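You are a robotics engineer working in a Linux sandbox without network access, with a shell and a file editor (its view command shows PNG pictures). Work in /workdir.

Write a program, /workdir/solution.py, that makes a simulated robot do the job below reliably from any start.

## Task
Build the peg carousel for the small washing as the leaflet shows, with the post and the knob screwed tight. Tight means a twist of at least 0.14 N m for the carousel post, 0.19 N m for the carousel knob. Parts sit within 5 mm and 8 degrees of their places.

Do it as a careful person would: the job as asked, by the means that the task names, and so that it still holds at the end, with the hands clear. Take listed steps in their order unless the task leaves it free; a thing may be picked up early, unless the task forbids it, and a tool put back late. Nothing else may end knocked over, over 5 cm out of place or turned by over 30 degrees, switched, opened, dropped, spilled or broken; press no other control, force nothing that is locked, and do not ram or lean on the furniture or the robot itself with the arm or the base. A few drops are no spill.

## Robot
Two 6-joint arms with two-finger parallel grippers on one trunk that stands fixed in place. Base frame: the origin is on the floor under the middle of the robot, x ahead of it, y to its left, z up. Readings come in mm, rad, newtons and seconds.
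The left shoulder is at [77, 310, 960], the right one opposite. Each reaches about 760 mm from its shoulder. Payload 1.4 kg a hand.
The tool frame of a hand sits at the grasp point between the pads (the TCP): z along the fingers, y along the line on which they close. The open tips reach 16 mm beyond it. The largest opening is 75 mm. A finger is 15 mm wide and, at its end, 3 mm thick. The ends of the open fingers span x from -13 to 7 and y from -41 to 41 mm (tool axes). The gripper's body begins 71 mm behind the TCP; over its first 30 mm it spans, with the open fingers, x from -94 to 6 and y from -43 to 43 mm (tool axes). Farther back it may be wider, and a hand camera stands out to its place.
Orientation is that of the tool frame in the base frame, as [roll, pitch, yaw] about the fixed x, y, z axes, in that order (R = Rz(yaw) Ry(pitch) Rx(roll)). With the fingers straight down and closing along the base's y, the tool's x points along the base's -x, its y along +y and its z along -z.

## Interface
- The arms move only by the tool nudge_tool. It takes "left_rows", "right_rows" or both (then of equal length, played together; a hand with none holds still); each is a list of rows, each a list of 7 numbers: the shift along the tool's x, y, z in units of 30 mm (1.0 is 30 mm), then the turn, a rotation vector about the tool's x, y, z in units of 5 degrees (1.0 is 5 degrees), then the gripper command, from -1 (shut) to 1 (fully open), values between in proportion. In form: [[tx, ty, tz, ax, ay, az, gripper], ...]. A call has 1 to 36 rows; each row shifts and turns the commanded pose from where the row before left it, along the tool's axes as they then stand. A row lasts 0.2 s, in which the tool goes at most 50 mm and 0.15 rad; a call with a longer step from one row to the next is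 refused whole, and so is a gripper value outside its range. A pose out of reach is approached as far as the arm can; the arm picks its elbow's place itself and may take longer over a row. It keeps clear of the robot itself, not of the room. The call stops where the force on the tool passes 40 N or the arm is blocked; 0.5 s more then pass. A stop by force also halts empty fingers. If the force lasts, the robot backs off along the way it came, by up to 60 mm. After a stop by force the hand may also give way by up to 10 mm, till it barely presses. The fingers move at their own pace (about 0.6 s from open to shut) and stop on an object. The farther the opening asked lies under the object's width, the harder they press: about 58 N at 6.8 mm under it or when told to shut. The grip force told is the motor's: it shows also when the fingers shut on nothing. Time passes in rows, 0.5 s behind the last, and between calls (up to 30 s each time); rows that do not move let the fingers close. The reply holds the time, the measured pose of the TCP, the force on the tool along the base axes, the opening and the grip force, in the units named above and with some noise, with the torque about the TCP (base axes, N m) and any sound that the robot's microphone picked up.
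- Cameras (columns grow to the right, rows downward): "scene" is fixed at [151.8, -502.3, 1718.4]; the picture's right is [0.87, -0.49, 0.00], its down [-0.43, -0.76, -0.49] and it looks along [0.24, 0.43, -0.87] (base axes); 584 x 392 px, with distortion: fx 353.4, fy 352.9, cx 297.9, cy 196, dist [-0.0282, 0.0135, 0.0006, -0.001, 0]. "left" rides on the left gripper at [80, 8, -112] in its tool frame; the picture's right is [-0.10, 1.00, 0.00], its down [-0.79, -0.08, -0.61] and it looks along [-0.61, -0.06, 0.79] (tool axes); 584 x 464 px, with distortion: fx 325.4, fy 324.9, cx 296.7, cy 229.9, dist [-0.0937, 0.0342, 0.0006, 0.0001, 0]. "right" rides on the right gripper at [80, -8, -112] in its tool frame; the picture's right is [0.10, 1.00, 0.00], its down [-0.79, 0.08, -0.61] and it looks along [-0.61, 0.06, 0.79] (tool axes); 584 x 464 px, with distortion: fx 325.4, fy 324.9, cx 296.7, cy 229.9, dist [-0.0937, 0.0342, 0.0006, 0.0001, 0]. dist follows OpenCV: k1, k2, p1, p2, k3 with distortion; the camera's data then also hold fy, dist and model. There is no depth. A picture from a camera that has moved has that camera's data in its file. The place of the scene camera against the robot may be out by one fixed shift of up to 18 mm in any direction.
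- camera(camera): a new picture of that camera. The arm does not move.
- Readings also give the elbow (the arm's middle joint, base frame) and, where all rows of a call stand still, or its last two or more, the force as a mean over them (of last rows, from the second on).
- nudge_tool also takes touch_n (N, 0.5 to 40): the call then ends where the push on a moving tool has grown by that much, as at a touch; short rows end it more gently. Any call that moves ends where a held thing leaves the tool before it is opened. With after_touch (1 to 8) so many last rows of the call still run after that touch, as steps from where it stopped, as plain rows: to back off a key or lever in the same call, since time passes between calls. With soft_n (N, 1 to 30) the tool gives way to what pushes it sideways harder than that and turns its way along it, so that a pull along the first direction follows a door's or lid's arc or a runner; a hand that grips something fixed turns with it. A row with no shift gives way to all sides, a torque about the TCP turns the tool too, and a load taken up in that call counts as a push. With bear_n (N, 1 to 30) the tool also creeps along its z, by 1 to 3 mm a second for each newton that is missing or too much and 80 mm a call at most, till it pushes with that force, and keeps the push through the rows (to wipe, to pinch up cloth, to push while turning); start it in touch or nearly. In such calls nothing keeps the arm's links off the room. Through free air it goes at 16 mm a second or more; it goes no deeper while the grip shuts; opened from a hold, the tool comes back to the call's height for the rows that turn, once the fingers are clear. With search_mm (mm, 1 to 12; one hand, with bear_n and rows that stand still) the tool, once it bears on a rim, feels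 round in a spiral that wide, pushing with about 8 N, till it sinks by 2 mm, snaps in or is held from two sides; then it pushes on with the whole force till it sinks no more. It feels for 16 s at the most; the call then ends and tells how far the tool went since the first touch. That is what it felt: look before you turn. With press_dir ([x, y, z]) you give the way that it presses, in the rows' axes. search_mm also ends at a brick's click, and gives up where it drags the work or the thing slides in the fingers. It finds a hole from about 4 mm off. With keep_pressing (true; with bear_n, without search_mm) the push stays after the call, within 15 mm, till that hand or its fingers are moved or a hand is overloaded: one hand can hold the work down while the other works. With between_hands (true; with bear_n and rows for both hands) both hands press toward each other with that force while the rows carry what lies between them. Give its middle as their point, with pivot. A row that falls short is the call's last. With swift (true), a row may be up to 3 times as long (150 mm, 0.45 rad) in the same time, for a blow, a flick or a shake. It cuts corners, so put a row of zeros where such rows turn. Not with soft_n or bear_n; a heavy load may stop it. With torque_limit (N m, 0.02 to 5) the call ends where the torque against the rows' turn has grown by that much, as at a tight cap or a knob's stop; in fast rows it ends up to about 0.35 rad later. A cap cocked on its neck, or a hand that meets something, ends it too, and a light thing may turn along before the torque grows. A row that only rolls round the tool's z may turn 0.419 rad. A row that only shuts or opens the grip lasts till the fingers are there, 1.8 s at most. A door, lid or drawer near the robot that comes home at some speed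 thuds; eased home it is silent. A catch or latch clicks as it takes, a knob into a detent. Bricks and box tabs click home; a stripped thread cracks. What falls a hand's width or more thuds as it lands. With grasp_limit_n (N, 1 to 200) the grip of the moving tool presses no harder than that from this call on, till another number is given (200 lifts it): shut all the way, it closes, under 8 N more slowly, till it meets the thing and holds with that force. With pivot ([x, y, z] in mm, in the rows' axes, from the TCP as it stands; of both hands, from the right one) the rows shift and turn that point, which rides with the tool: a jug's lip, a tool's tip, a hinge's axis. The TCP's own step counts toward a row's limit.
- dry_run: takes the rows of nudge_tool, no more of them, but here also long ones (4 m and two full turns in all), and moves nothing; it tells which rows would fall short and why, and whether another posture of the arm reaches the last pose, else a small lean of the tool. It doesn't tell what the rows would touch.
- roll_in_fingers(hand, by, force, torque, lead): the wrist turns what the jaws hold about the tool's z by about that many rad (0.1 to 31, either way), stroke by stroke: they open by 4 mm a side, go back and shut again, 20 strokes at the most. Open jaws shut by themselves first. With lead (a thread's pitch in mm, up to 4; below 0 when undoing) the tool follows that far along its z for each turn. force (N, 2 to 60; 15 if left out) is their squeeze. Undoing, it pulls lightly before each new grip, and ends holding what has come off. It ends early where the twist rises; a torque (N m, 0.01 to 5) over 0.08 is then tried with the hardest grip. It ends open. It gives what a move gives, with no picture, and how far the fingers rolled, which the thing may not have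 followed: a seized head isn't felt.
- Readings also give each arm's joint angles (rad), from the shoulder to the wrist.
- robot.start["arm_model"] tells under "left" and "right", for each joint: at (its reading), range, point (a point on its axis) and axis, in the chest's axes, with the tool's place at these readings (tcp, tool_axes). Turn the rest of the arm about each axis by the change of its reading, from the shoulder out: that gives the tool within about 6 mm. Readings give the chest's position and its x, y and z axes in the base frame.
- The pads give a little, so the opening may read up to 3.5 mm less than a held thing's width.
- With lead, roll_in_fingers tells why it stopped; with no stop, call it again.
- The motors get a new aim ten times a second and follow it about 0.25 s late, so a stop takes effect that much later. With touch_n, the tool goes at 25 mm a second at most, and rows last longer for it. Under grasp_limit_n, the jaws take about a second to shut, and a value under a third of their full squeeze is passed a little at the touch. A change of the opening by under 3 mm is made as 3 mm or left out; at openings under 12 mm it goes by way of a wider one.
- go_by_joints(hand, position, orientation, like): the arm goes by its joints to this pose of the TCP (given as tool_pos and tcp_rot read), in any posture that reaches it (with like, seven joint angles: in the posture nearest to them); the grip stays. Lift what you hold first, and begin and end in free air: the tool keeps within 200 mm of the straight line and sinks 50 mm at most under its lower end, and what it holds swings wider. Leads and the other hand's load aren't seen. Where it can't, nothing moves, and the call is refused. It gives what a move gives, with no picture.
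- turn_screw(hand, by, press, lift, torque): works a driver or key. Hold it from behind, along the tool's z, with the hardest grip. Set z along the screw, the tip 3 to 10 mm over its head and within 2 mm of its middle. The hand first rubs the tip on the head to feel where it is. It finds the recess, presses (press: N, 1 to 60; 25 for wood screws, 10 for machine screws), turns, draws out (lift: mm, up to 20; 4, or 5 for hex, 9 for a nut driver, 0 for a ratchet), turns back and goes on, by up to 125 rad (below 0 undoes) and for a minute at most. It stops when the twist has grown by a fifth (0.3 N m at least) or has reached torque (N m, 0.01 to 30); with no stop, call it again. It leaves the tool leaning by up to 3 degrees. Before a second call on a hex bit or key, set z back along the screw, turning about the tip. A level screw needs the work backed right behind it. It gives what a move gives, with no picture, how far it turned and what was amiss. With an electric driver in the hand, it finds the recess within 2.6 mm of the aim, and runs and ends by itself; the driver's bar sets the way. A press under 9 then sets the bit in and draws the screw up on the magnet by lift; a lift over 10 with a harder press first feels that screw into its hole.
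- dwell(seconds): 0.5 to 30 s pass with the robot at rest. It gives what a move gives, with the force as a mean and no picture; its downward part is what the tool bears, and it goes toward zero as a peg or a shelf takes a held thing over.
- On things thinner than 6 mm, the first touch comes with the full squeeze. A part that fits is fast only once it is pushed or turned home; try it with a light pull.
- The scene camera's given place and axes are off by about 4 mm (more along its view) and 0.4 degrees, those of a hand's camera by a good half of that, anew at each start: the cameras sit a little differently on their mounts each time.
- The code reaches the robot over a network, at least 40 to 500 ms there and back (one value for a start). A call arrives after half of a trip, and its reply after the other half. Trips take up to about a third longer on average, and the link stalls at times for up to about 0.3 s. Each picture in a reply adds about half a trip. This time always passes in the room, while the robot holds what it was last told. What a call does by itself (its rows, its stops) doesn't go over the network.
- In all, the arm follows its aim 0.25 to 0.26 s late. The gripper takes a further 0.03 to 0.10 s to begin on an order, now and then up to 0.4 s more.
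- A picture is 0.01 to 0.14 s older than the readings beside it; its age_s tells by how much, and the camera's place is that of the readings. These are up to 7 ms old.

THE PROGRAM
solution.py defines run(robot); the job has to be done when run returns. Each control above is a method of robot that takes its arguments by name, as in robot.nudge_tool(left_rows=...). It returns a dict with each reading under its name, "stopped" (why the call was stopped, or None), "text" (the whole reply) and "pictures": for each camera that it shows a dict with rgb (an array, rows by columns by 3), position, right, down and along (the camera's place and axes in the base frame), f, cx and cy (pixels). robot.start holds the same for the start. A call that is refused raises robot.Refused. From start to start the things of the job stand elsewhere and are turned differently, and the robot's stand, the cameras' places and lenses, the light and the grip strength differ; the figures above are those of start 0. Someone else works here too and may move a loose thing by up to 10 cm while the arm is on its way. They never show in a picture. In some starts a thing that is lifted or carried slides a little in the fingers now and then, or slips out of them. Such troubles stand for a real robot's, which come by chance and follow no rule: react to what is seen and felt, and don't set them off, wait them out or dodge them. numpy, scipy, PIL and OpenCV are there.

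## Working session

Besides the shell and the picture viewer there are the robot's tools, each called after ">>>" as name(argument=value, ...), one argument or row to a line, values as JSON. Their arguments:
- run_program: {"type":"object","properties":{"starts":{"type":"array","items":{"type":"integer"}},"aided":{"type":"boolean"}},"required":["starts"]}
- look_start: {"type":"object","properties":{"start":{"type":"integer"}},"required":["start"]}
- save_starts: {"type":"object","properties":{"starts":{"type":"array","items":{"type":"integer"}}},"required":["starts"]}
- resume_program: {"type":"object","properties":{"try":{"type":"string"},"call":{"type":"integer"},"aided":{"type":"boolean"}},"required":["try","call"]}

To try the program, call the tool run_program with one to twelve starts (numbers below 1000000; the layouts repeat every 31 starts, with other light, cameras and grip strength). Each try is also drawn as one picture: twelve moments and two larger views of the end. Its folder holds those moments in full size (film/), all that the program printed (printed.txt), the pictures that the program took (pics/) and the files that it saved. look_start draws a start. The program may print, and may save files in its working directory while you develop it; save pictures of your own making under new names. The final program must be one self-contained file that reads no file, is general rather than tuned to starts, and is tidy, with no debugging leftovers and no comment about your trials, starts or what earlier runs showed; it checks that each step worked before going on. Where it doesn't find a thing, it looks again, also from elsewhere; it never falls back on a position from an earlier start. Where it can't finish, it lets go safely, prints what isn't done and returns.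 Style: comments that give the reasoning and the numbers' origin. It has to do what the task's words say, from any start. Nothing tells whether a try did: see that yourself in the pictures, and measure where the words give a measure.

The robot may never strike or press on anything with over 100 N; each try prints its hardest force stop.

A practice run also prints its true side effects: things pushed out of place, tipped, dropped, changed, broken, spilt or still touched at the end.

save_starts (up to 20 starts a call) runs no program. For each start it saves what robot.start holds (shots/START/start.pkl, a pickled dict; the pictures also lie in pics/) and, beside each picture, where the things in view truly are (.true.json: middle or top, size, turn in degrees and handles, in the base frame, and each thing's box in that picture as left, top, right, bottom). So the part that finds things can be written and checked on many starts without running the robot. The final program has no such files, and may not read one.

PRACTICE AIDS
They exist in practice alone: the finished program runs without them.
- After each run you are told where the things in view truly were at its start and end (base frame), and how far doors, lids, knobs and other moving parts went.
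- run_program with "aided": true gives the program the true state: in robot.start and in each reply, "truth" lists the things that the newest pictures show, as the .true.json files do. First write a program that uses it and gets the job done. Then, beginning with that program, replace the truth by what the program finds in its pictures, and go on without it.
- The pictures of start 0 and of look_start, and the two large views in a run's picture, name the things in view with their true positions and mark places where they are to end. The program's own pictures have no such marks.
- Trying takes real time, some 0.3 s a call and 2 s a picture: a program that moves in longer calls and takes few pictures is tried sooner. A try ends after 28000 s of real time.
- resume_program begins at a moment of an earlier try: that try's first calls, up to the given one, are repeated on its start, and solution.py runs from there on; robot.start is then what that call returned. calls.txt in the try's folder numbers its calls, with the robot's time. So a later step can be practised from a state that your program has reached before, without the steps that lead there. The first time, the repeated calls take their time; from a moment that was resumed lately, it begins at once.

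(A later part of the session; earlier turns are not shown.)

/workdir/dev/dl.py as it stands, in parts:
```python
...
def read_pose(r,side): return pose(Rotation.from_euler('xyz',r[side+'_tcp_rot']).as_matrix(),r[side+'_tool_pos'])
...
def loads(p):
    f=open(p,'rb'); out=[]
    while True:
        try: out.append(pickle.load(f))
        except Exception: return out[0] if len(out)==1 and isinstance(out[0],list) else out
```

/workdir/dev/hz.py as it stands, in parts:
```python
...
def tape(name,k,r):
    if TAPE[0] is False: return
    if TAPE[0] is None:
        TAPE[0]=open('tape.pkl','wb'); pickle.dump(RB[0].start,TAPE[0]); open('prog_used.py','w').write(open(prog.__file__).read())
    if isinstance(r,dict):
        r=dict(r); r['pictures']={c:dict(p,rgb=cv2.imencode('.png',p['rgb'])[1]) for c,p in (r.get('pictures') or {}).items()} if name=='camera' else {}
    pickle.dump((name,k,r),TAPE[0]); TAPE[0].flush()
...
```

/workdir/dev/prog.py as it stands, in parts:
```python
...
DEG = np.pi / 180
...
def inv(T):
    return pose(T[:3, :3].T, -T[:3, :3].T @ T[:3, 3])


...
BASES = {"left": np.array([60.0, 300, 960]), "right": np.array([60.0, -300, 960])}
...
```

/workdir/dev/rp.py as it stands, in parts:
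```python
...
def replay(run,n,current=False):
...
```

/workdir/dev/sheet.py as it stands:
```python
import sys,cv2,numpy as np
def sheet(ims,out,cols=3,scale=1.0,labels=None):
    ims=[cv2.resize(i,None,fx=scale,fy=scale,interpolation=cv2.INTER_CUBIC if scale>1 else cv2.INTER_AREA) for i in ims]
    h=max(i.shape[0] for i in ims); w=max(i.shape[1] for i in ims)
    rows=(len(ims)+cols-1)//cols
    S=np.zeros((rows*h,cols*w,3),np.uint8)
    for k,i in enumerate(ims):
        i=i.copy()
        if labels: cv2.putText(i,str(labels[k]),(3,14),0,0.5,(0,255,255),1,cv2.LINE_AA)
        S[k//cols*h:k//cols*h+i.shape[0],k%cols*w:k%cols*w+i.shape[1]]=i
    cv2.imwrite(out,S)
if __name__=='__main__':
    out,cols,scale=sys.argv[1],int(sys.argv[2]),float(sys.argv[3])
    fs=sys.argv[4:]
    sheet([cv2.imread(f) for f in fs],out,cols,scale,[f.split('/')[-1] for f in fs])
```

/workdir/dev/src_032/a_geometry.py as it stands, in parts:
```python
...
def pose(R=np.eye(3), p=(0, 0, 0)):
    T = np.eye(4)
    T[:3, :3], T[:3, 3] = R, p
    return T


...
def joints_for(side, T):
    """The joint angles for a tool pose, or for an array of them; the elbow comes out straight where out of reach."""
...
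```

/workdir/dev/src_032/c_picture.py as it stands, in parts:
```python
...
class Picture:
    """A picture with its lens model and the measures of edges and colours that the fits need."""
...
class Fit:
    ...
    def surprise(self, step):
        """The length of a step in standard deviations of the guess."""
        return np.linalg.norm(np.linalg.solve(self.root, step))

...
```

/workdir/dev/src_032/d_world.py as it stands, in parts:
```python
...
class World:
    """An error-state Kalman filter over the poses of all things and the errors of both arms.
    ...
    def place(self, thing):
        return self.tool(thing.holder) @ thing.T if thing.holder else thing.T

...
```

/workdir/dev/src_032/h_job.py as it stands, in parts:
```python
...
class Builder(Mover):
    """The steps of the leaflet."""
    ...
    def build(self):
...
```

>>> run_program(
  starts=[0,1,4,9,13,20],
  aided=true,
)

```text
start 0: the program ran to its end; ended at 401 s after 206 calls; force stops 0; side effects: none; picture: runs/032_start0/film.png
truly, at the start (base frame, mm): carousel foot middle [521.0, 179.0, 771.0], turned -175.0 degrees; drip dish middle [576.0, -136.0, 772.0], turned -92.0 degrees; carousel hub middle [375.0, -236.0, 785.0], turned -92.0 degrees; carousel arm middle [357.0, 423.0, 778.0], turned -83.0 degrees; hanging peg middle [356.0, -72.0, 793.0], turned -92.0 degrees; carousel arm middle [401.0, 428.0, 778.0], turned -83.0 degrees; hanging peg middle [354.0, -134.0, 793.0], turned -92.0 degrees; carousel arm middle [445.0, 434.0, 778.0], turned -83.0 degrees; hanging peg middle [418.0, -75.0, 793.0], turned -92.0 degrees; carousel arm middle [488.0, 440.0, 778.0], turned -83.0 degrees; hanging peg middle [416.0, -137.0, 793.0], turned -92.0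 degrees; carousel arm middle [532.0, 445.0, 778.0], turned -83.0 degrees; hanging peg middle [480.0, -77.0, 793.0], turned -92.0 degrees; carousel arm middle [576.0, 451.0, 778.0], turned -83.0 degrees; hanging peg middle [467.0, -166.0, 793.0], turned 86.0 degrees; clamp disc middle [489.0, -241.0, 768.0], turned -92.0 degrees
truly, at the end (base frame, mm): carousel foot middle [395.0, 164.0, 771.0], turned -116.0 degrees; drip dish middle [395.0, 164.0, 786.0], turned -120.0 degrees; carousel hub middle [375.0, -236.0, 785.0], turned -92.0 degrees; carousel arm middle [357.0, 423.0, 778.0], turned -83.0 degrees; hanging peg middle [356.0, -72.0, 793.0], turned -92.0 degrees; carousel arm middle [401.0, 428.0, 778.0], turned -83.0 degrees; hanging peg middle [354.0, -134.0, 793.0], turned -92.0 degrees; carousel arm middle [445.0, 434.0, 778.0], turned -83.0 degrees; hanging peg middle [418.0, -75.0, 793.0], turned -92.0 degrees; carousel arm middle [488.0, 440.0, 778.0], turned -83.0 degrees; hanging peg middle [416.0, -137.0, 793.0], turned -92.0 degrees; carousel arm middle [532.0, 445.0, 778.0], turned -83.0 degrees; hanging peg middle [480.0, -77.0, 793.0], turned -92.0 degrees; carousel arm middle [576.0, 451.0, 778.0], turned -83.0 degrees; hanging peg middle [467.0, -166.0, 793.0], turned 86.0 degrees; clamp disc middle [490.0, -241.0, 768.0], turned -92.0 degrees
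fitting the post: the post can't be lined up
fitting the post: the post can't be lined up
fitting the post: the post can't be lined up
fitting the post: no post is to be found where a hand can take it
fitting the post: no post is to be found where a hand can take it
fitting the post: no post is to be found where a hand can take it
fitting the post: no post is to be found where a hand can take it
fitting the post: no post is to be found where a hand can take it
Not done: fitting the post and all after it.
681s real, 401s robot, fitted 1

start 1: the program ran to its end; ended at 1451 s after 729 calls; force stops 0; side effects: none; picture: runs/032_start1/film.png
truly, at the start (base frame, mm): carousel foot middle [477.0, 139.0, 771.0], turned 113.0 degrees; drip dish middle [537.0, -134.0, 772.0], turned -96.0 degrees; carousel hub middle [330.0, -222.0, 785.0], turned -96.0 degrees; carousel arm middle [304.0, 440.0, 778.0], turned -91.0 degrees; hanging peg middle [322.0, -58.0, 793.0], turned -96.0 degrees; carousel arm middle [348.0, 439.0, 778.0], turned -91.0 degrees; hanging peg middle [315.0, -119.0, 793.0], turned -96.0 degrees; carousel arm middle [406.0, 537.0, 768.0], turned 0.0 degrees; hanging peg middle [383.0, -64.0, 793.0], turned -96.0 degrees; carousel arm middle [442.0, 487.0, 769.0], turned -92.0 degrees; hanging peg middle [377.0, -125.0, 793.0], turned -96.0 degrees; carousel arm middle [480.0, 436.0, 778.0], turned -91.0 degrees; hanging peg middle [445.0, -70.0, 793.0], turned -96.0 degrees; carousel arm middle [524.0, 436.0, 778.0], turned -91.0 degrees; hanging peg middle [439.0, -132.0, 793.0], turned -96.0 degrees; clamp disc middle [445.0, -234.0, 768.0], turned -96.0 degrees
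truly, at the end (base frame, mm): carousel foot middle [422.0, 168.0, 771.0], turned 100.0 degrees; drip dish middle [422.0, 168.0, 786.0], turned -66.0 degrees; carousel hub middle [422.0, 167.0, 953.0], turned 94.0 degrees; carousel arm middle [499.0, 129.0, 948.0], turned -26.0 degrees; hanging peg middle [322.0, -58.0, 793.0], turned -96.0 degrees; carousel arm middle [351.0, 438.0, 778.0], turned -91.0 degrees; hanging peg middle [315.0, -119.0, 793.0], turned -96.0 degrees; carousel arm middle [344.0, 206.0, 949.0], turned 154.0 degrees; hanging peg middle [383.0, -64.0, 793.0], turned -96.0 degrees; carousel arm middle [428.0, 81.0, 948.0], turned -86.0 degrees; hanging peg middle [377.0, -125.0, 793.0], turned -96.0 degrees; carousel arm middle [483.0, 433.0, 778.0], turned -92.0 degrees; hanging peg middle [445.0, -70.0, 793.0], turned -96.0 degrees; carousel arm middle [524.0, 436.0, 778.0], turned -91.0 degrees; hanging peg middle [439.0, -132.0, 793.0], turned -96.0 degrees; clamp disc middle [445.0, -234.0, 768.0], turned -96.0 degrees
fitting the post: the post can't be lined up
tightening the post: the arm fell short of a pose
fitting the hub: the hub can't be lined up
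fitting the hub: the hub can't be lined up
fitting the arm: the arm can't be lined up
fitting the arm: the arm can't be lined up
fitting the arm: the arm can't be lined up
fitting the arm: the arm can't be lined up
fitting the arm: the arm can't be lined up
fitting the arm: the arm can't be lined up
fitting the arm: the arm can't be lined up
fitting the arm: there is no clear way for the hand
fitting the arm: the arm can't be lined up
fitting the arm: no place for the arm comes within reach
Not done: fitting the arm and all after it.
2050s real, 1451s robot, fitted 6

start 4: the program ran to its end; ended at 410 s after 203 calls; force stops 0; side effects: none; picture: runs/032_start4/film.png
truly, at the start (base frame, mm): carousel foot middle [465.0, 99.0, 771.0], turned 148.0 degrees; drip dish middle [521.0, -172.0, 772.0], turned -92.0 degrees; carousel hub middle [320.0, -273.0, 785.0], turned -92.0 degrees; carousel arm middle [311.0, 393.0, 778.0], turned -90.0 degrees; hanging peg middle [301.0, -109.0, 793.0], turned -92.0 degrees; carousel arm middle [355.0, 393.0, 778.0], turned -90.0 degrees; hanging peg middle [299.0, -171.0, 793.0], turned -92.0 degrees; carousel arm middle [399.0, 393.0, 778.0], turned -90.0 degrees; hanging peg middle [363.0, -111.0, 793.0], turned -92.0 degrees; carousel arm middle [443.0, 393.0, 778.0], turned -90.0 degrees; hanging peg middle [361.0, -173.0, 793.0], turned -92.0 degrees; carousel arm middle [487.0, 393.0, 778.0], turned -90.0 degrees; hanging peg middle [425.0, -113.0, 793.0], turned -92.0 degrees; carousel arm middle [531.0, 394.0, 778.0], turned -90.0 degrees; hanging peg middle [423.0, -175.0, 793.0], turned -92.0 degrees; clamp disc middle [435.0, -277.0, 768.0], turned -92.0 degrees
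truly, at the end (base frame, mm): carousel foot middle [325.0, 131.0, 771.0], turned -163.0 degrees; drip dish middle [326.0, 131.0, 786.0], turned -15.0 degrees; carousel hub middle [320.0, -273.0, 785.0], turned -92.0 degrees; carousel arm middle [311.0, 393.0, 778.0], turned -90.0 degrees; hanging peg middle [301.0, -109.0, 793.0], turned -92.0 degrees; hanging peg middle [299.0, -171.0, 793.0], turned -92.0 degrees; hanging peg middle [363.0, -111.0, 793.0], turned -92.0 degrees; hanging peg middle [361.0, -173.0, 793.0], turned -92.0 degrees; carousel arm middle [487.0, 393.0, 778.0], turned -90.0 degrees; hanging peg middle [425.0, -113.0, 793.0], turned -92.0 degrees; carousel arm middle [531.0, 394.0, 778.0], turned -90.0 degrees; hanging peg middle [423.0, -175.0, 793.0], turned -92.0 degrees; clamp disc middle [435.0, -277.0, 768.0], turned -92.0 degrees; carousel post middle [429.0, -310.0, 790.0], turned -82.0 degrees; carousel knob middle [581.0, 399.0, 771.0], turned -90.0 degrees; carousel arm tray middle [446.0, 399.0, 768.0], turned -90.0 degrees
fitting the dish: the dish or its place can't be made out
fitting the post: the post can't be lined up
fitting the post: the post can't be lined up
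fitting the post: the post can't be lined up
fitting the post: no post is to be found where a hand can take it
fitting the post: no post is to be found where a hand can take it
fitting the post: no post is to be found where a hand can take it
fitting the post: no post is to be found where a hand can take it
fitting the post: no post is to be found where a hand can take it
Not done: fitting the post and all after it.
715s real, 410s robot, fitted 1

start 9: the program ran to its end; ended at 2985 s after 1919 calls; force stops 0; side effects: carousel peg1 on the floor; picture: runs/032_start9/film.png
truly, at the start (base frame, mm): carousel foot middle [459.0, 286.0, 771.0], turned -69.0 degrees; drip dish middle [477.0, -28.0, 772.0], turned -92.0 degrees; carousel hub middle [277.0, -131.0, 785.0], turned -92.0 degrees; carousel arm middle [250.0, 566.0, 778.0], turned -92.0 degrees; hanging peg middle [257.0, 33.0, 793.0], turned -92.0 degrees; carousel arm middle [294.0, 565.0, 778.0], turned -92.0 degrees; hanging peg middle [255.0, -29.0, 793.0], turned -92.0 degrees; carousel arm middle [338.0, 563.0, 778.0], turned -92.0 degrees; hanging peg middle [319.0, 31.0, 793.0], turned -92.0 degrees; carousel arm middle [382.0, 562.0, 778.0], turned -92.0 degrees; hanging peg middle [317.0, -31.0, 793.0], turned -92.0 degrees; carousel arm middle [426.0, 560.0, 778.0], turned -92.0 degrees; hanging peg middle [381.0, 29.0, 793.0], turned -92.0 degrees; carousel arm middle [470.0, 559.0, 778.0], turned -92.0 degrees; hanging peg middle [379.0, -33.0, 793.0], turned -92.0 degrees; clamp disc middle [392.0, -134.0, 768.0], turned -92.0 degrees
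truly, at the end (base frame, mm): carousel foot middle [474.0, 245.0, 771.0], turned -144.0 degrees; drip dish middle [474.0, 245.0, 786.0], turned -152.0 degrees; carousel hub middle [474.0, 245.0, 953.0], turned -85.0 degrees; carousel arm middle [396.0, 281.0, 950.0], turned 155.0 degrees; carousel arm middle [465.0, 331.0, 950.0], turned 97.0 degrees; hanging peg middle [269.0, 365.0, 764.0], turned -76.0 degrees; carousel arm middle [407.0, 192.0, 950.0], turned -140.0 degrees; hanging peg middle [340.0, 118.0, 763.0], turned -20.0 degrees; carousel arm middle [482.0, 159.0, 950.0], turned -85.0 degrees; hanging peg middle [317.0, -31.0, 793.0], turned -92.0 degrees; carousel arm middle [553.0, 209.0, 950.0], turned -24.0 degrees; hanging peg middle [381.0, 29.0, 793.0], turned -92.0 degrees; carousel arm middle [544.0, 295.0, 950.0], turned 36.0 degrees; hanging peg middle [379.0, -33.0, 793.0], turned -92.0 degrees; clamp disc middle [474.0, 244.0, 974.0], turned 93.0 degrees; carousel post middle [474.0, 245.0, 884.0], turned 85.0 degrees
fitting the post: the post can't be lined up
tightening the post: the carousel isn't where it was
tightening the post: the carousel isn't where it was
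fitting the peg: the peg doesn't go in
fitting the peg: the peg doesn't go in
fitting the peg: the peg or its place can't be made out
fitting the peg: the peg doesn't go in
fitting the peg: the peg doesn't go in
fitting the peg: the peg or its place can't be made out
fitting the peg: the peg has come off
fitting the peg: the peg isn't where it was
fitting the peg: the peg or its place can't be made out
fitting the peg: the peg sits so in the fingers that it can't be brought in
fitting the peg: there is no clear way for the hand
fitting the peg: the peg slipped out of the fingers
fitting the peg: the arm isn't where it was
Not done: fitting the peg and all after it.
5838s real, 2985s robot, fitted 12

start 13: the program ran to its end; ended at 333 s after 198 calls; force stops 0; side effects: none; picture: runs/032_start13/film.png
truly, at the start (base frame, mm): carousel foot middle [542.0, 202.0, 771.0], turned -20.0 degrees; drip dish middle [569.0, -47.0, 772.0], turned -92.0 degrees; carousel hub middle [369.0, -149.0, 785.0], turned -92.0 degrees; carousel arm middle [360.0, 498.0, 778.0], turned -89.0 degrees; hanging peg middle [349.0, 15.0, 793.0], turned -92.0 degrees; carousel arm middle [404.0, 499.0, 778.0], turned -89.0 degrees; hanging peg middle [347.0, -47.0, 793.0], turned -92.0 degrees; carousel arm middle [448.0, 500.0, 778.0], turned -89.0 degrees; hanging peg middle [411.0, 13.0, 793.0], turned -92.0 degrees; carousel arm middle [492.0, 500.0, 778.0], turned -89.0 degrees; hanging peg middle [409.0, -49.0, 793.0], turned -92.0 degrees; carousel arm middle [536.0, 501.0, 778.0], turned -89.0 degrees; hanging peg middle [473.0, 11.0, 793.0], turned -92.0 degrees; carousel arm middle [580.0, 502.0, 778.0], turned -89.0 degrees; hanging peg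 middle [471.0, -51.0, 793.0], turned -92.0 degrees; clamp disc middle [484.0, -152.0, 768.0], turned -92.0 degrees
truly, at the end (base frame, mm): carousel foot middle [378.0, 245.0, 771.0], turned -31.0 degrees; drip dish middle [378.0, 244.0, 786.0], turned -91.0 degrees; carousel hub middle [369.0, -149.0, 785.0], turned -92.0 degrees; carousel arm middle [360.0, 498.0, 778.0], turned -89.0 degrees; hanging peg middle [349.0, 15.0, 793.0], turned -92.0 degrees; carousel arm middle [404.0, 499.0, 778.0], turned -89.0 degrees; hanging peg middle [347.0, -47.0, 793.0], turned -92.0 degrees; carousel arm middle [448.0, 500.0, 778.0], turned -89.0 degrees; hanging peg middle [411.0, 13.0, 793.0], turned -92.0 degrees; carousel arm middle [492.0, 500.0, 778.0], turned -89.0 degrees; hanging peg middle [409.0, -49.0, 793.0], turned -92.0 degrees; carousel arm middle [536.0, 501.0, 778.0], turned -89.0 degrees; hanging peg middle [473.0, 11.0, 793.0], turned -92.0 degrees; carousel arm middle [580.0, 502.0, 778.0], turned -89.0 degrees; hanging peg middle [471.0, -51.0, 793.0], turned -92.0 degrees; clamp disc middle [484.0, -152.0, 768.0], turned -92.0 degrees
fitting the post: the post can't be lined up
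fitting the post: the post can't be lined up
fitting the post: the post can't be lined up
fitting the post: no post is to be found where a hand can take it
fitting the post: no post is to be found where a hand can take it
fitting the post: no post is to be found where a hand can take it
fitting the post: no post is to be found where a hand can take it
fitting the post: no post is to be found where a hand can take it
Not done: fitting the post and all after it.
614s real, 333s robot, fitted 1

start 20: the program ran to its end; ended at 2755 s after 1577 calls; force stops 0; side effects: none; picture: runs/032_start20/film.png
truly, at the start (base frame, mm): carousel foot middle [431.0, 229.0, 771.0], turned 60.0 degrees; drip dish middle [517.0, -77.0, 772.0], turned -90.0 degrees; carousel hub middle [320.0, -186.0, 785.0], turned -90.0 degrees; carousel arm middle [303.0, 499.0, 778.0], turned -91.0 degrees; hanging peg middle [294.0, -24.0, 793.0], turned -90.0 degrees; carousel arm middle [347.0, 498.0, 778.0], turned -91.0 degrees; hanging peg middle [295.0, -86.0, 793.0], turned -90.0 degrees; carousel arm middle [391.0, 497.0, 778.0], turned -91.0 degrees; hanging peg middle [356.0, -23.0, 793.0], turned -90.0 degrees; carousel arm middle [435.0, 496.0, 778.0], turned -91.0 degrees; hanging peg middle [357.0, -85.0, 793.0], turned -90.0 degrees; carousel arm middle [479.0, 495.0, 778.0], turned -91.0 degrees; hanging peg middle [418.0, -23.0, 793.0], turned -90.0 degrees; carousel arm middle [523.0, 494.0, 778.0], turned -91.0 degrees; hanging peg middle [419.0, -85.0, 793.0], turned -90.0 degrees; clamp disc middle [435.0, -186.0, 768.0], turned -90.0 degrees
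truly, at the end (base frame, mm): carousel foot middle [349.0, 193.0, 771.0], turned 51.0 degrees; drip dish middle [349.0, 192.0, 786.0], turned -104.0 degrees; carousel hub middle [349.0, 193.0, 953.0], turned 179.0 degrees; carousel arm middle [396.0, 266.0, 950.0], turned 58.0 degrees; hanging peg middle [294.0, -24.0, 793.0], turned -90.0 degrees; carousel arm middle [436.0, 191.0, 950.0], turned -1.0 degrees; hanging peg middle [295.0, -86.0, 793.0], turned -90.0 degrees; carousel arm middle [309.0, 270.0, 950.0], turned 118.0 degrees; hanging peg middle [356.0, -23.0, 793.0], turned -90.0 degrees; carousel arm middle [391.0, 117.0, 950.0], turned -61.0 degrees; hanging peg middle [357.0, -85.0, 793.0], turned -90.0 degrees; carousel arm middle [263.0, 196.0, 950.0], turned 179.0 degrees; hanging peg middle [418.0, -23.0, 793.0], turned -90.0 degrees; carousel arm middle [306.0, 118.0, 950.0], turned -120.0 degrees; hanging peg middle [419.0, -85.0, 793.0], turned -90.0 degrees; clamp disc middle [350.0, 194.0, 974.0], turned -121.0 degrees
fitting the post: the post can't be lined up
tightening the post: the carousel isn't where it was
fitting the arm: the arm doesn't go in
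fitting the arm: the arm doesn't go in
fitting the arm: the arm doesn't go in
fitting the arm: there is no room for the hand
fitting the disc: the disc can't be lined up
tightening the knob: the carousel isn't where it was
tightening the knob: the knob doesn't get tight
tightening the knob: the knob doesn't get tight
tightening the knob: the knob doesn't get tight
tightening the knob: the knob doesn't get tight
tightening the knob: the knob doesn't get tight
tightening the knob: the knob doesn't get tight
tightening the knob: the knob doesn't get tight
Not done: tightening the knob and all after it.
5025s real, 2755s robot, fitted 11
```

```bash
cd /workdir/dev; cut -c1-250 /tmp/mock_all.txt; cat lg.sh; awk '/fitting the post/{f=1} f' ../runs/032_start0/log.txt | head -48 | cut -c1-210
```

```text
10 1359s robot 64s cpu 227 pics [] {}
11 1374s robot 51s cpu 237 pics [] {}
12 1352s robot 55s cpu 234 pics [] {}
13 1344s robot 47s cpu 231 pics [] {}
14 1380s robot 53s cpu 235 pics [] {'set_opening/let_go/mount': (1, (-2.2, 723))}
15 1474s robot 57s cpu 232 pics [] {}
16 1403s robot 46s cpu 241 pics [] {}
17 1482s robot 52s cpu 247 pics [] {}
18 1335s robot 46s cpu 228 pics [] {}
19 1341s robot 41s cpu 230 pics [] {}
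20 1349s robot 50s cpu 231 pics [] {}
21 1387s robot 56s cpu 237 pics [] {}
22 1331s robot 56s cpu 229 pics [] {}
23 1332s robot 43s cpu 232 pics [] {}
24 1350s robot 38s cpu 230 pics [] {}
25 1307s robot 42s cpu 228 pics [] {}
26 1345s robot 52s cpu 227 pics [] {}
27 1392s robot 44s cpu 241 pics [] {}
28 1368s robot 45s cpu 235 pics [] {}
29 1389s robot 42s cpu 238 pics [] {}
30 1443s robot 48s cpu 244 pics [] {'range': (1, (-99, 153)), 'set_opening/let_go/mount': (1, (-2.0, 750))}
#!/bin/bash
# lg.sh RUN [from-pattern] [to-pattern] ; LOOK=1 shows looks
f=$(ls -d /workdir/runs/$1*)/log.txt
sed -n "/${2:-.}/,/${3:-ZZZZ}/p" $f | { if [ -z "$LOOK" ]; then grep -v "\] look\|\] arrive\|CHECKPOINT"; else sed 's/\(arrive [a-z]* [0-9.]* \[[^]]*\]\).*/\1/'; fi; } | cut -c1-${W:-170}
[67 125s] ===== fitting the post
[67 125s] plan 49.0 right post grasp 40 spin 0 2
[70 131s] look 26 right post 0.82/1.8
[72 133s] arrive right [ 4. 27. 84. 28. -2. -7.] [-1.  1. -1.  1.  1.  1.] [-0.01  0.13 -0.2   0.2   0.24  0.17] miss [-0.2 -0.6  0.1]
[73 133s] look 27 right post 0.81/1.7
[77 138s] look 28 right post* 0.87/1.4
[77 138s] in hand [-0.59 -0.91 -0.22  0.23  0.27 -0.53]
[81 155s] view [ 0.54 -0.7  -0.47]
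[82 155s] look 29 left fing 0.83/0.0 dish 0.67/6.7 foot 0.78(c0.1)/0.6 post* 0.66(c0.4)/1.8
[83 155s] look 30 right dish 0.84/2.0 post* 0.74/0.4 arm 0.81/0.2
[83 155s] carried [-0.5  -8.04 17.6 ]
[85 168s] view [ 0.78 -0.1  -0.62]
[87 169s] arrive right [51. 46. 47. 48. 18. 18.] [-1. -1.  1. -1.  1. -1.] [-0.02 -0.23 -0.05 -1.7   0.75 -0.2 ] miss [-2.3 -6.  -5.6]
[88 169s] look 31 left fing 0.76/0.0 dish 0.66/5.5 foot 0.58(c0.0)/0.1 post* 0.75/3.8 arm 0.74/0.8
[89 169s] look 32 right dish 0.80/0.5 post* 0.76/0.8 arm 0.78/0.8 arm 0.81/0.0
[89 169s] hover [ -0.77 -14.2   -0.44]
[91 172s] arrive right [51. 45. 49. 46. 18. 18.] [-1. -1.  1. -1.  1. -1.] [ 0.04  0.06  0.05 -0.01 -0.12 -0.  ] miss [ 0.2 -0.   1.2]
[92 172s] look 33 left fing 0.77/0.0 dish 0.63/0.5 foot 0.58(c0.0)/0.1 hub 0.61/3.9 post* 0.77/2.2 arm 0.64/0.5
[93 172s] look 34 right post* 0.77/1.4 arm 0.78/2.1 arm 0.82/0.2
[93 172s] hover [0.95 7.96 9.88]
[95 174s] arrive right [51. 45. 50. 46. 18. 18.] [-1. -1.  1. -1.  1. -1.] [ 0.1  -0.23  0.3  -0.21 -0.43 -0.02] miss [ 0.1 -0.  -0.1]
[96 174s] look 35 left fing 0.76/0.0 dish 0.61/0.3 foot 0.56(c0.0)/0.0 post* 0.83/0.7 arm 0.75/0.5
[97 174s] look 36 right post* 0.76/1.5 arm 0.78/2.1 arm 0.81/0.1
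[97 174s] hover [1.53 5.14 8.42]
[99 177s] arrive right [51. 45. 50. 46. 18. 18.] [-1. -1.  1. -1.  1. -1.] [-0.01  0.11 -0.36  0.21 -0.08 -0.05] miss [-0.5 -0.2 -0.3]
[100 177s] look 37 left fing 0.78/0.0 dish 0.64/0.1 foot 0.61(c0.0)/0.0 post* 0.79/1.2 arm 0.76/0.4
[101 177s] look 38 right post* 0.77/1.7 arm 0.80/2.2 arm 0.79/0.2
[101 177s] hover [-0.2   6.24  8.36]
[101 177s] TROUBLE the post can't be lined up
[102 177s] look 39 right post* 0.76/1.7 arm 0.77/0.4 arm 0.83/0.1
[104 182s] look 40 left fing 0.84/0.0 dish 0.72/3.2 foot 0.64/0.1 post* 0.78/1.4
[104 182s] ===== fitting the post
[106 192s] view [ 0.57 -0.73 -0.37]
[107 192s] look 41 left fing 0.79/0.0 dish 0.65/1.6 foot 0.78(c0.1)/0.3 post* 0.68(c0.6)/0.8
[108 192s] look 42 right dish 0.92/1.3 post* 0.74/1.2 arm 0.84/1.3 arm 0.87/0.2
[108 192s] carried [ 1.01 -6.   17.06]
[110 205s] view [ 0.78 -0.1  -0.62]
[112 207s] arrive right [53. 43. 54. 42.  8.  4.] [-1. -1.  1. -1.  1. -1.] [-0.   -0.4   0.24 -1.92  0.59 -0.3 ] miss [-2.2 -6.1 -6. ]
[113 207s] look 43 left fing 0.73/0.0 dish 0.67/2.8 foot 0.56(c0.0)/0.1 hub 0.62/2.9 post* 0.81/2.8 arm 0.68/0.3
[114 207s] look 44 right dish 0.85/1.1 post* 0.76/1.4 arm 0.80/0.2 arm 0.87/0.1
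[114 207s] hover [  2.63 -13.43  -0.3 ]
[116 209s] arrive right [53. 42. 55. 41.  8.  4.] [-1. -1.  1. -1.  1. -1.] [-0.   -0.04  0.08 -0.19 -0.09  0.09] miss [-0.5 -0.2  0.1]
[117 209s] look 45 left fing 0.76/0.0 dish 0.64/0.2 foot 0.61(c0.0)/0.0 post* 0.79/1.9 arm 0.75/0.4
[118 209s] look 46 right post* 0.75/1.6 arm 0.83/1.6 arm 0.90/0.1 arm 0.86/0.1
[118 209s] hover [-1.45  4.93  9.25]
[120 211s] arrive right [53. 42. 55. 41.  8.  4.] [-1. -1.  1. -1.  1. -1.] [ 0.06 -0.04  0.04 -0.29 -0.22  0.17] miss [-0.5 -1.  -0.4]
[121 211s] look 47 left fing 0.75/0.0 dish 0.64/0.2 foot 0.60(c0.0)/0.0 post* 0.82/0.7 arm 0.78/0.3
[122 211s] look 48 right post* 0.75/1.7 arm 0.83/1.0 arm 0.90/0.1 arm 0.89/0.0
```

```bash
cd /workdir/dev; cat ov.py | head -30; python3 ov.py 032_start0 3 1 29 31 33 35 37 38
```

```text
"""python ov.py RUN out cols scale ids... ; id may be N or N:x,y,w (crop in upright picture); prefix r for raw"""
from dl import *
import glob
run=glob.glob('/workdir/runs/%s*'%sys.argv[1])[0]; L=loads(run+'/looks.pkl'); ims=[]; sc=float(sys.argv[3])
for a in sys.argv[4:]:
    raw=a[0]=='r'; a=a.lstrip('r'); i=int(a.split(':')[0]); i%=len(L); l=L[i]; f,c,d=l['lens']
    P=Picture(dict(rgb=cv2.imread(run+'/look%03d.png'%i)[...,::-1].copy(),f=f[0],fy=f[1],cx=c[0],cy=c[1],dist=d,right=[1,0,0],down=[0,1,0],along=[0,0,1],position=[0,0,0]))
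    B=[] if raw else [(hand_outline(l['open'][h]),l['tools'][h]) for h in BASES]+[(SHAPES[k],T) for k,T in l['things']]
    if B: B.append((finger_edges(l['open'][l['side']]),l['tools'][l['side']]))
    if ':' in a:
        x,y,w=map(int,a.split(':')[1].split(',')); k=max(1,round(584*sc/w)); im=overlay(P,B,k); h=w*464//584
        x=min(max(x-w//2,0),584-w); y=min(max(y-h//2,0),464-h); im=im[k*y:k*(y+h),k*x:k*(x+w)]
    else: im=overlay(P,B,2)
    ims.append(cv2.resize(im,(int(584*sc),int(464*sc)),interpolation=cv2.INTER_AREA))
sheet(ims,'/workdir/v/a.png',int(sys.argv[2]),1,sys.argv[4:])
```

View /workdir/v/a.png

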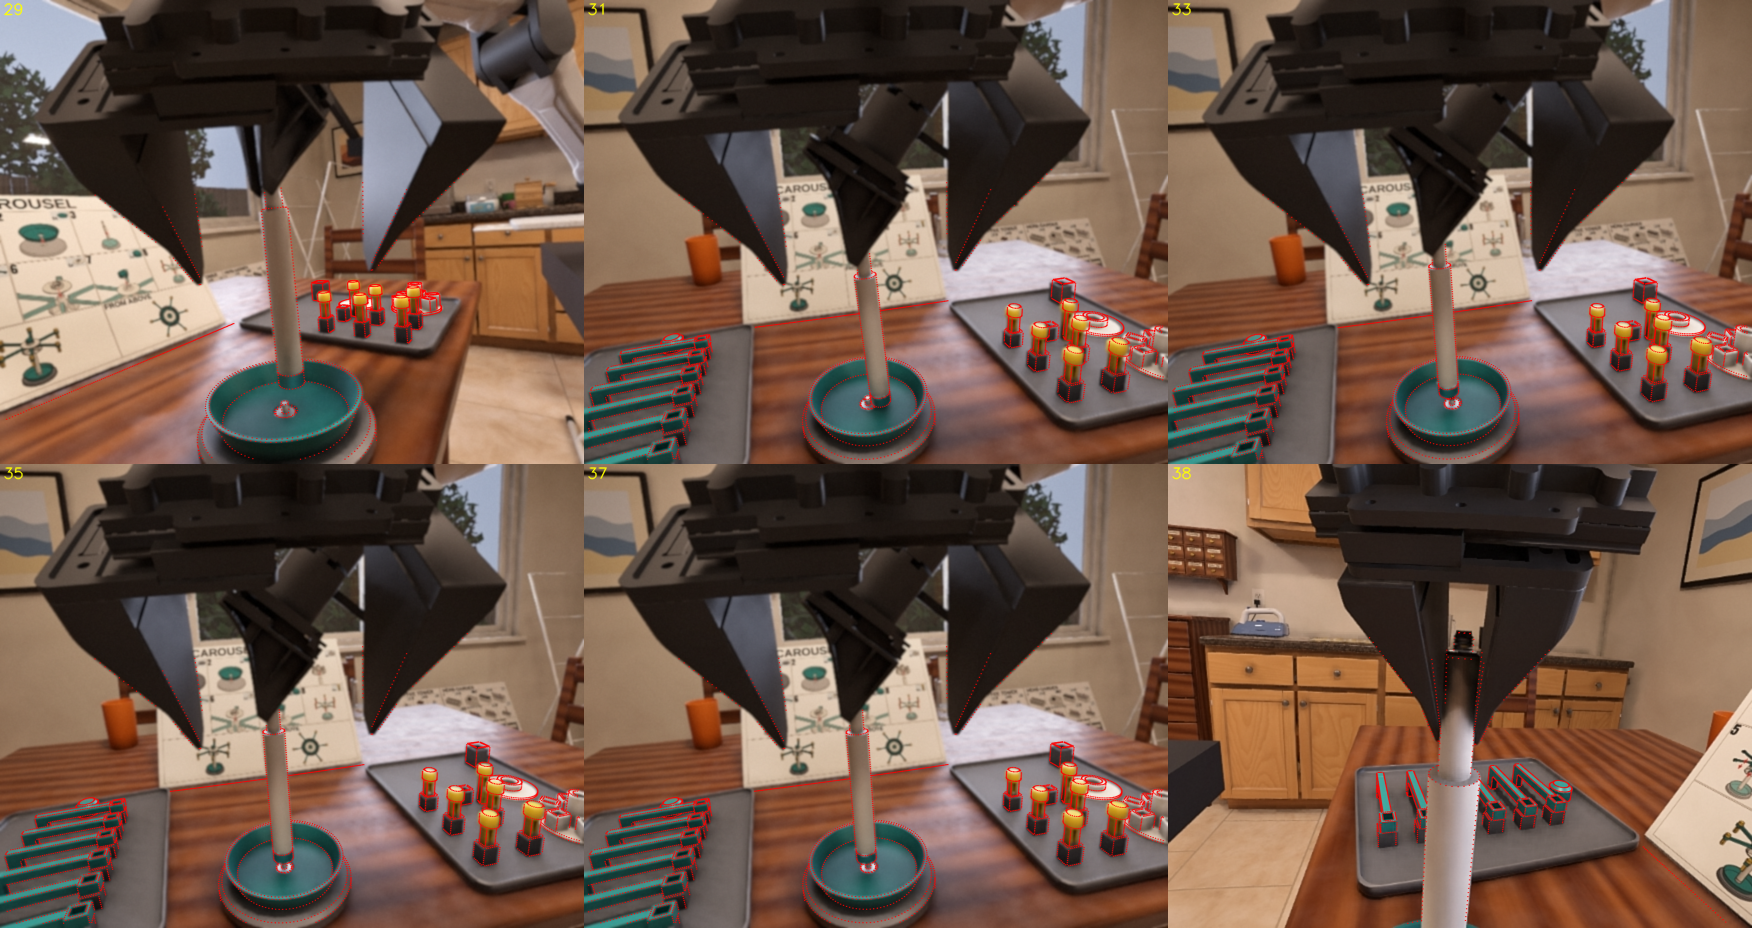

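```bash
cd /workdir/dev; cat rp.py; sed -n 156,250p src/c_picture.py
```

```text
"""replay(run, n): runs the program snapshot of a run offline up to call n and returns the Builder"""
import sys,glob,importlib.util,os,pickle
def replay(run,n,current=False):
    d=glob.glob('/workdir/runs/%s*'%run)[0]
    if not current:
        spec=importlib.util.spec_from_file_location('prog',d+'/prog_used.py'); m=importlib.util.module_from_spec(spec); sys.modules['prog']=m; spec.loader.exec_module(m)
    import hz,cv2
    ck='/tmp/rp_%s_%d.pkl'%(os.path.basename(d),n)
    T=hz.loads(d+'/tape.pkl'); hz.TAPE[0]=False; hz.LOG[0]=open('/tmp/rp_log.txt','w')
    class Stop(BaseException): pass
    class Fake:
        class Refused(Exception): pass
        start=T[0]; i=0; limit=n
        def __getattr__(s,name):
            def g(**k):
                if s.i>=s.limit: raise Stop
                s.i+=1; nm,kk,r=T[s.i]; assert nm==name,(s.i,nm,name)
                if isinstance(r,str): raise s.Refused(r)
                return dict(r,pictures={c:dict(p,rgb=cv2.imdecode(p['rgb'],1)) for c,p in r['pictures'].items()})
            return g
    fake=Fake()
    if os.path.exists(ck) and not current:
        M=pickle.load(open(ck,'rb')); fake.i=n; M.rig.robot=hz.RB[0]=hz.Counted(fake,n)
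        for t in M.world.things: t.shape=hz.SHAPES[t.kind]
    else:
        M=hz.Builder(hz.begin(fake))
        try: M.build()
        except Stop: pass
        rb=M.rig.robot; M.rig.robot=None; pickle.dump(M,open(ck,'wb')); M.rig.robot=rb
    fake.limit=10**9; M.tape=T
    return M
class Fit:
    """The pose of a shape against the camera that best joins its edges with a guess and its covariance.

    step is the change from the guess, in the shape's axes. info and pull are the edges' own normal
    equations for that step, and quality is the share of the edges that were found where they belong.
    """
    EDGE_SIGMA = 0.7  # px; an edge point scatters by 0.3 px, but neighbours err alike

    def __init__(self, picture, shape, guess, cov, others):
        self.picture, self.shape, self.guess, self.others = picture, shape, guess, others
        self.root = np.linalg.cholesky(cov + spread(1e-3, 1e-3))
        self.step, self.quality, self.colour, self.reach = np.zeros(6), 0.0, 0.0, 0
        self.points, self.tangents = seen_edges(picture, shape, guess, others)
        self.count = len(self.points)
        if self.count < 12:
            return
        trials = [self.refine(step, reaches) for step, reaches in self.starts()]
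        self.step = max(trials, key=lambda t: t[0] - 0.002 * self.surprise(t[1]) ** 2)[1]
        self.points, self.tangents = seen_edges(picture, shape, self.pose(), others)
        self.count = len(self.points)
        if self.count >= 12:
            self.quality, self.step, self.info, self.pull = self.refine(self.step, (2, 1.5))
            self.colour = colour_share(picture, shape, self.pose(), others)

    def pose(self, step=None):
        return self.guess @ from_step(self.step if step is None else step)

    def surprise(self, step):
        """The length of a step in standard deviations of the guess."""
        return np.linalg.norm(np.linalg.solve(self.root, step))

    def good(self, least=0):
        """More is asked of a wide search or an unlikely result. Shade can take the colour from pale parts only."""
        wide = np.clip((self.reach - 8) / 12, 0, 1)
        least = max(least, 0.52 + 0.13 * wide, min(0.06 * self.surprise(self.step) + 0.34, 0.8))
        return self.quality > least and (self.colour > 0.3 + 0.3 * wide or self.shape.colour == "pale")

    def share(self):
        """How much of the shape is in the picture and not hidden by others."""
        return self.count / len(self.shape.own_edges(inv(self.pose())[:3, 3], 10000)[0])

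    def rates(self, T, points):
        """How the pixels of points move with a step of the shape: n by 2 by 6."""
        J = self.picture.pixel_rates(apply(T, points)) @ T[:3, :3]
        return np.concatenate([J, np.cross(points[:, None], J)], 2)

    def starts(self):
        """Steps to refine from: a search over shifts in the picture and over the largest other motions."""
        every = slice(None, None, 1 + len(self.points) // 150)
        points, tangents = self.points[every], self.tangents[every]
        G = self.rates(self.guess, points) @ self.root
        shift = G.mean(0)
        rest = (G - shift).reshape(-1, 6)
        sizes, modes = np.linalg.eigh(rest.T @ rest / len(points))
        sizes = np.sqrt(np.maximum(sizes, 0))
        shift_cov = shift @ shift.T + 0.25 * np.eye(2)
        self.reach = reach = int(min(3.5 * np.sqrt(np.linalg.eigvalsh(shift_cov)[1]) + 1, 70))
        if reach < 4 and sizes[-1] < 0.8:
            return [(np.zeros(6), (3, 2))]
        grids = [np.linspace(-2, 2, 1 + 2 * min(int(size * 0.8), most)) if size > 1.25 else [0]
                 for size, most in zip(sizes[:-4:-1], (4, 2, 1))]
        offsets = np.stack(np.meshgrid(*[np.arange(-reach, reach + 1)] * 2), -1)
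        found = []
        for weights in itertools.product(*grids):
            z = modes[:, :-4:-1] @ weights
            z -= shift.T @ np.linalg.solve(shift_cov, shift @ z)
            T = self.pose(self.root @ z)
            u, normals, _ = self.picture.edge_pixels(apply(T, points), tangents @ T[:3, :3].T)
            scores = self.picture.shifted_mean(self.picture.edge_maps(), self.picture.bins(normals), u, reach)
            scores -= 0.003 * (((offsets @ np.linalg.inv(shift_cov)) * offsets).sum(-1) + z @ z)
            for _ in range(2):
                best = offsets[np.unravel_index(scores.argmax(), scores.shape)]
                found.append((scores.max(), best, self.root @ (z + shift.T @ np.linalg.solve(shift_cov, best))))
                scores[np.abs(offsets - best).max(-1) < 5] = -1
        found.sort(key=lambda f: -f[0])
        rivals = [f for f in found if np.abs(f[1] - found[0][1]).max() >= 5 and f[0] > 0.7 * found[0][0]]
        return [(f[2], (4, 3, 3, 2, 2) if sizes[-1] > 1 else (3, 2, 2)) for f in found[:2] + rivals[:2]]

    def refine(self, step, reaches):
        for reach in reaches:
            T = self.pose(step)
            u, normals, length = self.picture.edge_pixels(apply(T, self.points), self.tangents @ T[:3, :3].T)
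            offset, contrast = self.picture.find_edges(u, normals, reach)
            J = np.einsum("nk,nkj->nj", normals, self.rates(T, self.points))
            J[:, :3] = J[:, :3] @ rot(step[3:]).T
            room = np.minimum(length * self.shape.spacing / 3, 1)  # samples closer than 3 px tell the same
            trust = room * np.clip((contrast - 2) / 14, 0, 1) * self.picture.shows(u) / self.EDGE_SIGMA ** 2
            target, miss = offset + J @ step, offset
            for _ in range(3):
                weight = trust / (1 + (3 * miss / reach) ** 2) ** 2
                info, pull = J.T @ (J * weight[:, None]), J.T @ (weight * target)
                step = self.root @ np.linalg.solve(np.eye(6) + self.root.T @ info @ self.root, self.root.T @ pull)
                miss = target - J @ step
        quality = np.sum(room * np.clip((contrast - 2) / 6, 0, 1) * np.exp(-miss ** 2)) / room.sum()
        return float(quality), step, info, pull
```

```bash
cd /workdir/dev; cat > t11.py <<'EOF'
import sys; from rp import replay
import importlib.util,glob
run='032_start0'
d=glob.glob('/workdir/runs/%s*'%run)[0]
M=replay(run,0); import hz; from hz import *
acc=World.accept
def accept(s,f):
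    p=s.one('post'); 
    if p is None or not p.holder or not 85<RB[0].n<102: return acc(s,f)
    rel=lambda:(inv(s.one('foot').T)@s.place(p))[:3,3]@s.one('foot').T[:3,:3].T
    a=rel(); acc(s,f); k=[k for k,v in SHAPES.items() if v is f.shape]
    print(RB[0].n,k,'rel',a.round(1),'->',rel().round(1),'step',deg(f.step),'sur %.1f'%f.surprise(f.step))
World.accept=accept
M=hz.Builder(M.rig.robot); M.rig.robot.rb.limit=102
try: M.build()
except BaseException as e: print(repr(e))
EOF
python3 t11.py | cut -c1-150
```

```text
89 [] rel [ -4.2 -11.9  32.6] -> [ -4.2 -11.9  32.6] step [-0.01  0.02 -0.01  0.02 -0.01  0.03] sur 0.4
89 ['dish'] rel [ -4.2 -11.9  32.6] -> [ -4.2 -11.9  32.6] step [-3.7   1.63 -3.66  0.33  0.61 -0.07] sur 2.5
89 ['foot'] rel [ -4.2 -11.9  32.6] -> [ -4.2 -11.9  32.6] step [ 0.04 -0.   -0.1   0.01  0.01  0.01] sur 0.3
89 ['post'] rel [ -4.2 -11.9  32.6] -> [ -6.  -14.   30.1] step [-1.48 -2.44 -2.52 -1.07 -0.08  0.1 ] sur 3.0
89 ['arm'] rel [ -6.  -14.   30.1] -> [ -6. -14.  30.] step [-0.32  0.17  0.76  0.01  0.13 -0.1 ] sur 1.2
90 ['dish'] rel [ -4.3 -13.6  29.4] -> [ -4.1 -13.5  29.6] step [ 0.05 -0.49 -0.14 -0.07  0.   -0.02] sur 0.6
90 ['post'] rel [ -4.1 -13.5  29.6] -> [ -4.2 -13.6  29.6] step [-0.05 -0.72  0.41 -0.04  0.04  0.  ] sur 1.0
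90 ['arm'] rel [ -4.2 -13.6  29.6] -> [ -4.2 -13.6  29.6] step [ 0.    0.76  0.07 -0.05  0.04 -0.14] sur 0.7
90 ['arm'] rel [ -4.2 -13.6  29.6] -> [ -4.2 -13.6  29.6] step [ 0.02  0.    0.04  0.    0.   -0.01] sur 0.1
93 [] rel [ 0.2  0.5 39.2] -> [ 0.2  0.5 39.2] step [-0.    0.02 -0.01  0.01 -0.01  0.03] sur 0.4
93 ['dish'] rel [ 0.2  0.5 39.2] -> [ 0.2  0.5 39.2] step [-0.01  0.12 -0.47  0.06  0.07  0.01] sur 0.9
93 ['foot'] rel [ 0.2  0.5 39.2] -> [ 0.2  0.5 39.2] step [ 0.03 -0.03 -0.02 -0.    0.    0.  ] sur 0.2
93 ['hub'] rel [ 0.2  0.5 39.2] -> [ 0.3  0.5 39.2] step [ 3.46 -1.8  -0.41  0.08  0.08  0.4 ] sur 3.6
93 ['post'] rel [ 0.3  0.5 39.2] -> [ 0.3  2.6 39.9] step [-0.39  2.05  0.68  0.19 -0.08  0.1 ] sur 1.8
93 ['arm'] rel [ 0.3  2.6 39.9] -> [ 0.3  2.6 39.8] step [-0.19  0.16  0.47  0.    0.03 -0.05] sur 1.7
94 ['post'] rel [ 2.9  8.2 40.8] -> [ 2.8  8.2 40.8] step [-0.02 -1.27  0.68 -0.07  0.02  0.  ] sur 1.7
94 ['arm'] rel [ 2.8  8.2 40.8] -> [ 3.   7.5 40. ] step [-1.12  0.21  1.71 -0.    0.2  -0.04] sur 1.6
94 ['arm'] rel [ 3.   7.5 40. ] -> [ 2.9  7.5 39.9] step [0.01 0.04 0.24 0.04 0.02 0.04] sur 0.7
97 [] rel [-1.   0.4 37.9] -> [-1.   0.4 37.9] step [-0.01  0.01  0.    0.01 -0.01  0.02] sur 0.3
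97 ['dish'] rel [-1.   0.4 37.9] -> [-1.   0.4 37.9] step [-0.13  0.   -0.27  0.02  0.03 -0.01] sur 0.5
97 ['foot'] rel [-1.   0.4 37.9] -> [-1.   0.4 37.9] step [-0.02 -0.03 -0.01 -0.    0.   -0.  ] sur 0.2
97 ['post'] rel [-1.   0.4 37.9] -> [-0.9  0.1 37.8] step [ 0.58 -0.25 -0.26 -0.17 -0.13  0.03] sur 1.0
97 ['arm'] rel [-0.9  0.1 37.8] -> [-0.9  0.1 37.8] step [-0.16  0.22  0.37  0.03  0.1  -0.07] sur 1.1
98 ['post'] rel [ 2.1  5.2 39.2] -> [ 2.   5.2 39.2] step [-0.05 -1.3   0.73 -0.06  0.04  0.  ] sur 2.0
98 ['arm'] rel [ 2.   5.2 39.2] -> [ 2.8  4.6 38.5] step [-1.04 -1.05  1.44 -0.05  0.16  0.11] sur 1.4
98 ['arm'] rel [ 2.8  4.6 38.5] -> [ 2.7  4.6 38.4] step [ 0.03  0.04  0.09  0.01  0.01 -0.01] sur 0.3
101 [] rel [-0.9  0.  37.7] -> [-0.9  0.  37.7] step [-0.01  0.01 -0.    0.01 -0.01  0.02] sur 0.3
101 ['dish'] rel [-0.9  0.  37.7] -> [-0.9  0.  37.7] step [-0.02  0.05 -0.14  0.03  0.01 -0.01] sur 0.4
101 ['foot'] rel [-0.9  0.  37.7] -> [-0.9  0.  37.7] step [-0.   -0.02 -0.01  0.    0.   -0.  ] sur 0.2
101 ['post'] rel [-0.9  0.  37.7] -> [-1.3  1.3 37.7] step [-0.41  1.17 -0.06 -0.03 -0.08  0.14] sur 1.7
101 ['arm'] rel [-1.3  1.3 37.7] -> [-1.3  1.3 37.7] step [-0.11  0.24  0.29  0.03  0.08 -0.06] sur 0.9
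fitting the post: the post can't be lined up
Stop()
```

```bash
cd /workdir/dev; cat > t12.py <<'EOF'
from dl import *
T=loads('/workdir/runs/032_start0/tape.pkl'); st=T[0]
mount={s:inv(read_pose(st,s))@Picture(st['pictures'][s]).given for s in BASES}
for i in range(86,103):
    nm,k,r=T[i]; s='right'; o='%d %s t=%.2f'%(i,nm[:8],r.get('time_s',0))
    if s+'_tool_pos' in r: o+=' q %s'%(joints_for(s,read_pose(r,s))/DEG).round(2)
    if nm=='go_by_joints': o+=' cmd %s'%(joints_for(s,pose(Rotation.from_euler('xyz',k['orientation']).as_matrix(),k['position']))/DEG).round(2)
    if nm=='camera' and k['camera']==s:
        p=r['pictures'][s]; P=Picture(dict(p,rgb=cv2.imdecode(p['rgb'],1))); o+=' cam %s age %s'%((joints_for(s,P.given@inv(mount[s]))/DEG).round(2),p.get('age_s'))
    print(o)
print([k for k in T[89][2]])
EOF
python3 t12.py | cut -c1-200
```

```text
86 nudge_to t=168.50 q [52.48 48.68 39.76 53.26 16.15 19.29]
87 go_by_jo t=169.40 q [51.03 46.43 47.28 49.46 17.01 18.22] cmd [50.91 45.93 47.47 46.96 18.3  17.32]
88 camera t=0.00
89 camera t=0.00 cam [50.85 46.84 46.74 49.57 17.09 18.13] age 0.023
90 nudge_to t=170.90 q [52.05 47.17 42.1  50.25 16.97 19.28]
91 go_by_jo t=171.80 q [50.66 45.07 49.02 46.26 18.33 17.91] cmd [50.58 44.62 49.27 44.25 19.5  17.02]
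92 camera t=0.00
93 camera t=0.00 cam [50.52 45.47 48.49 45.61 18.79 17.74] age 0.046
94 nudge_to t=173.30 q [52.09 46.92 42.31 50.07 17.23 18.9 ]
95 go_by_jo t=174.20 q [50.5  45.01 49.42 46.23 18.68 17.9 ] cmd [50.5  44.31 49.94 44.02 19.49 16.99]
96 camera t=0.00
97 camera t=0.00 cam [50.47 45.14 49.25 45.42 18.79 17.7 ] age 0.025
98 nudge_to t=175.70 q [51.96 47.01 42.13 49.87 17.65 19.2 ]
99 go_by_jo t=176.60 q [50.64 44.44 50.49 45.54 18.5  17.92] cmd [50.57 43.98 50.47 43.74 19.49 16.97]
100 camera t=0.00
101 camera t=0.00 cam [50.57 44.81 49.9  44.94 18.74 17.72] age 0.018
102 camera t=0.00 cam [50.54 44.81 49.91 44.92 18.92 17.59] age 0.025
['stopped', 'text', 'taken', 'truth', 'pictures']
```

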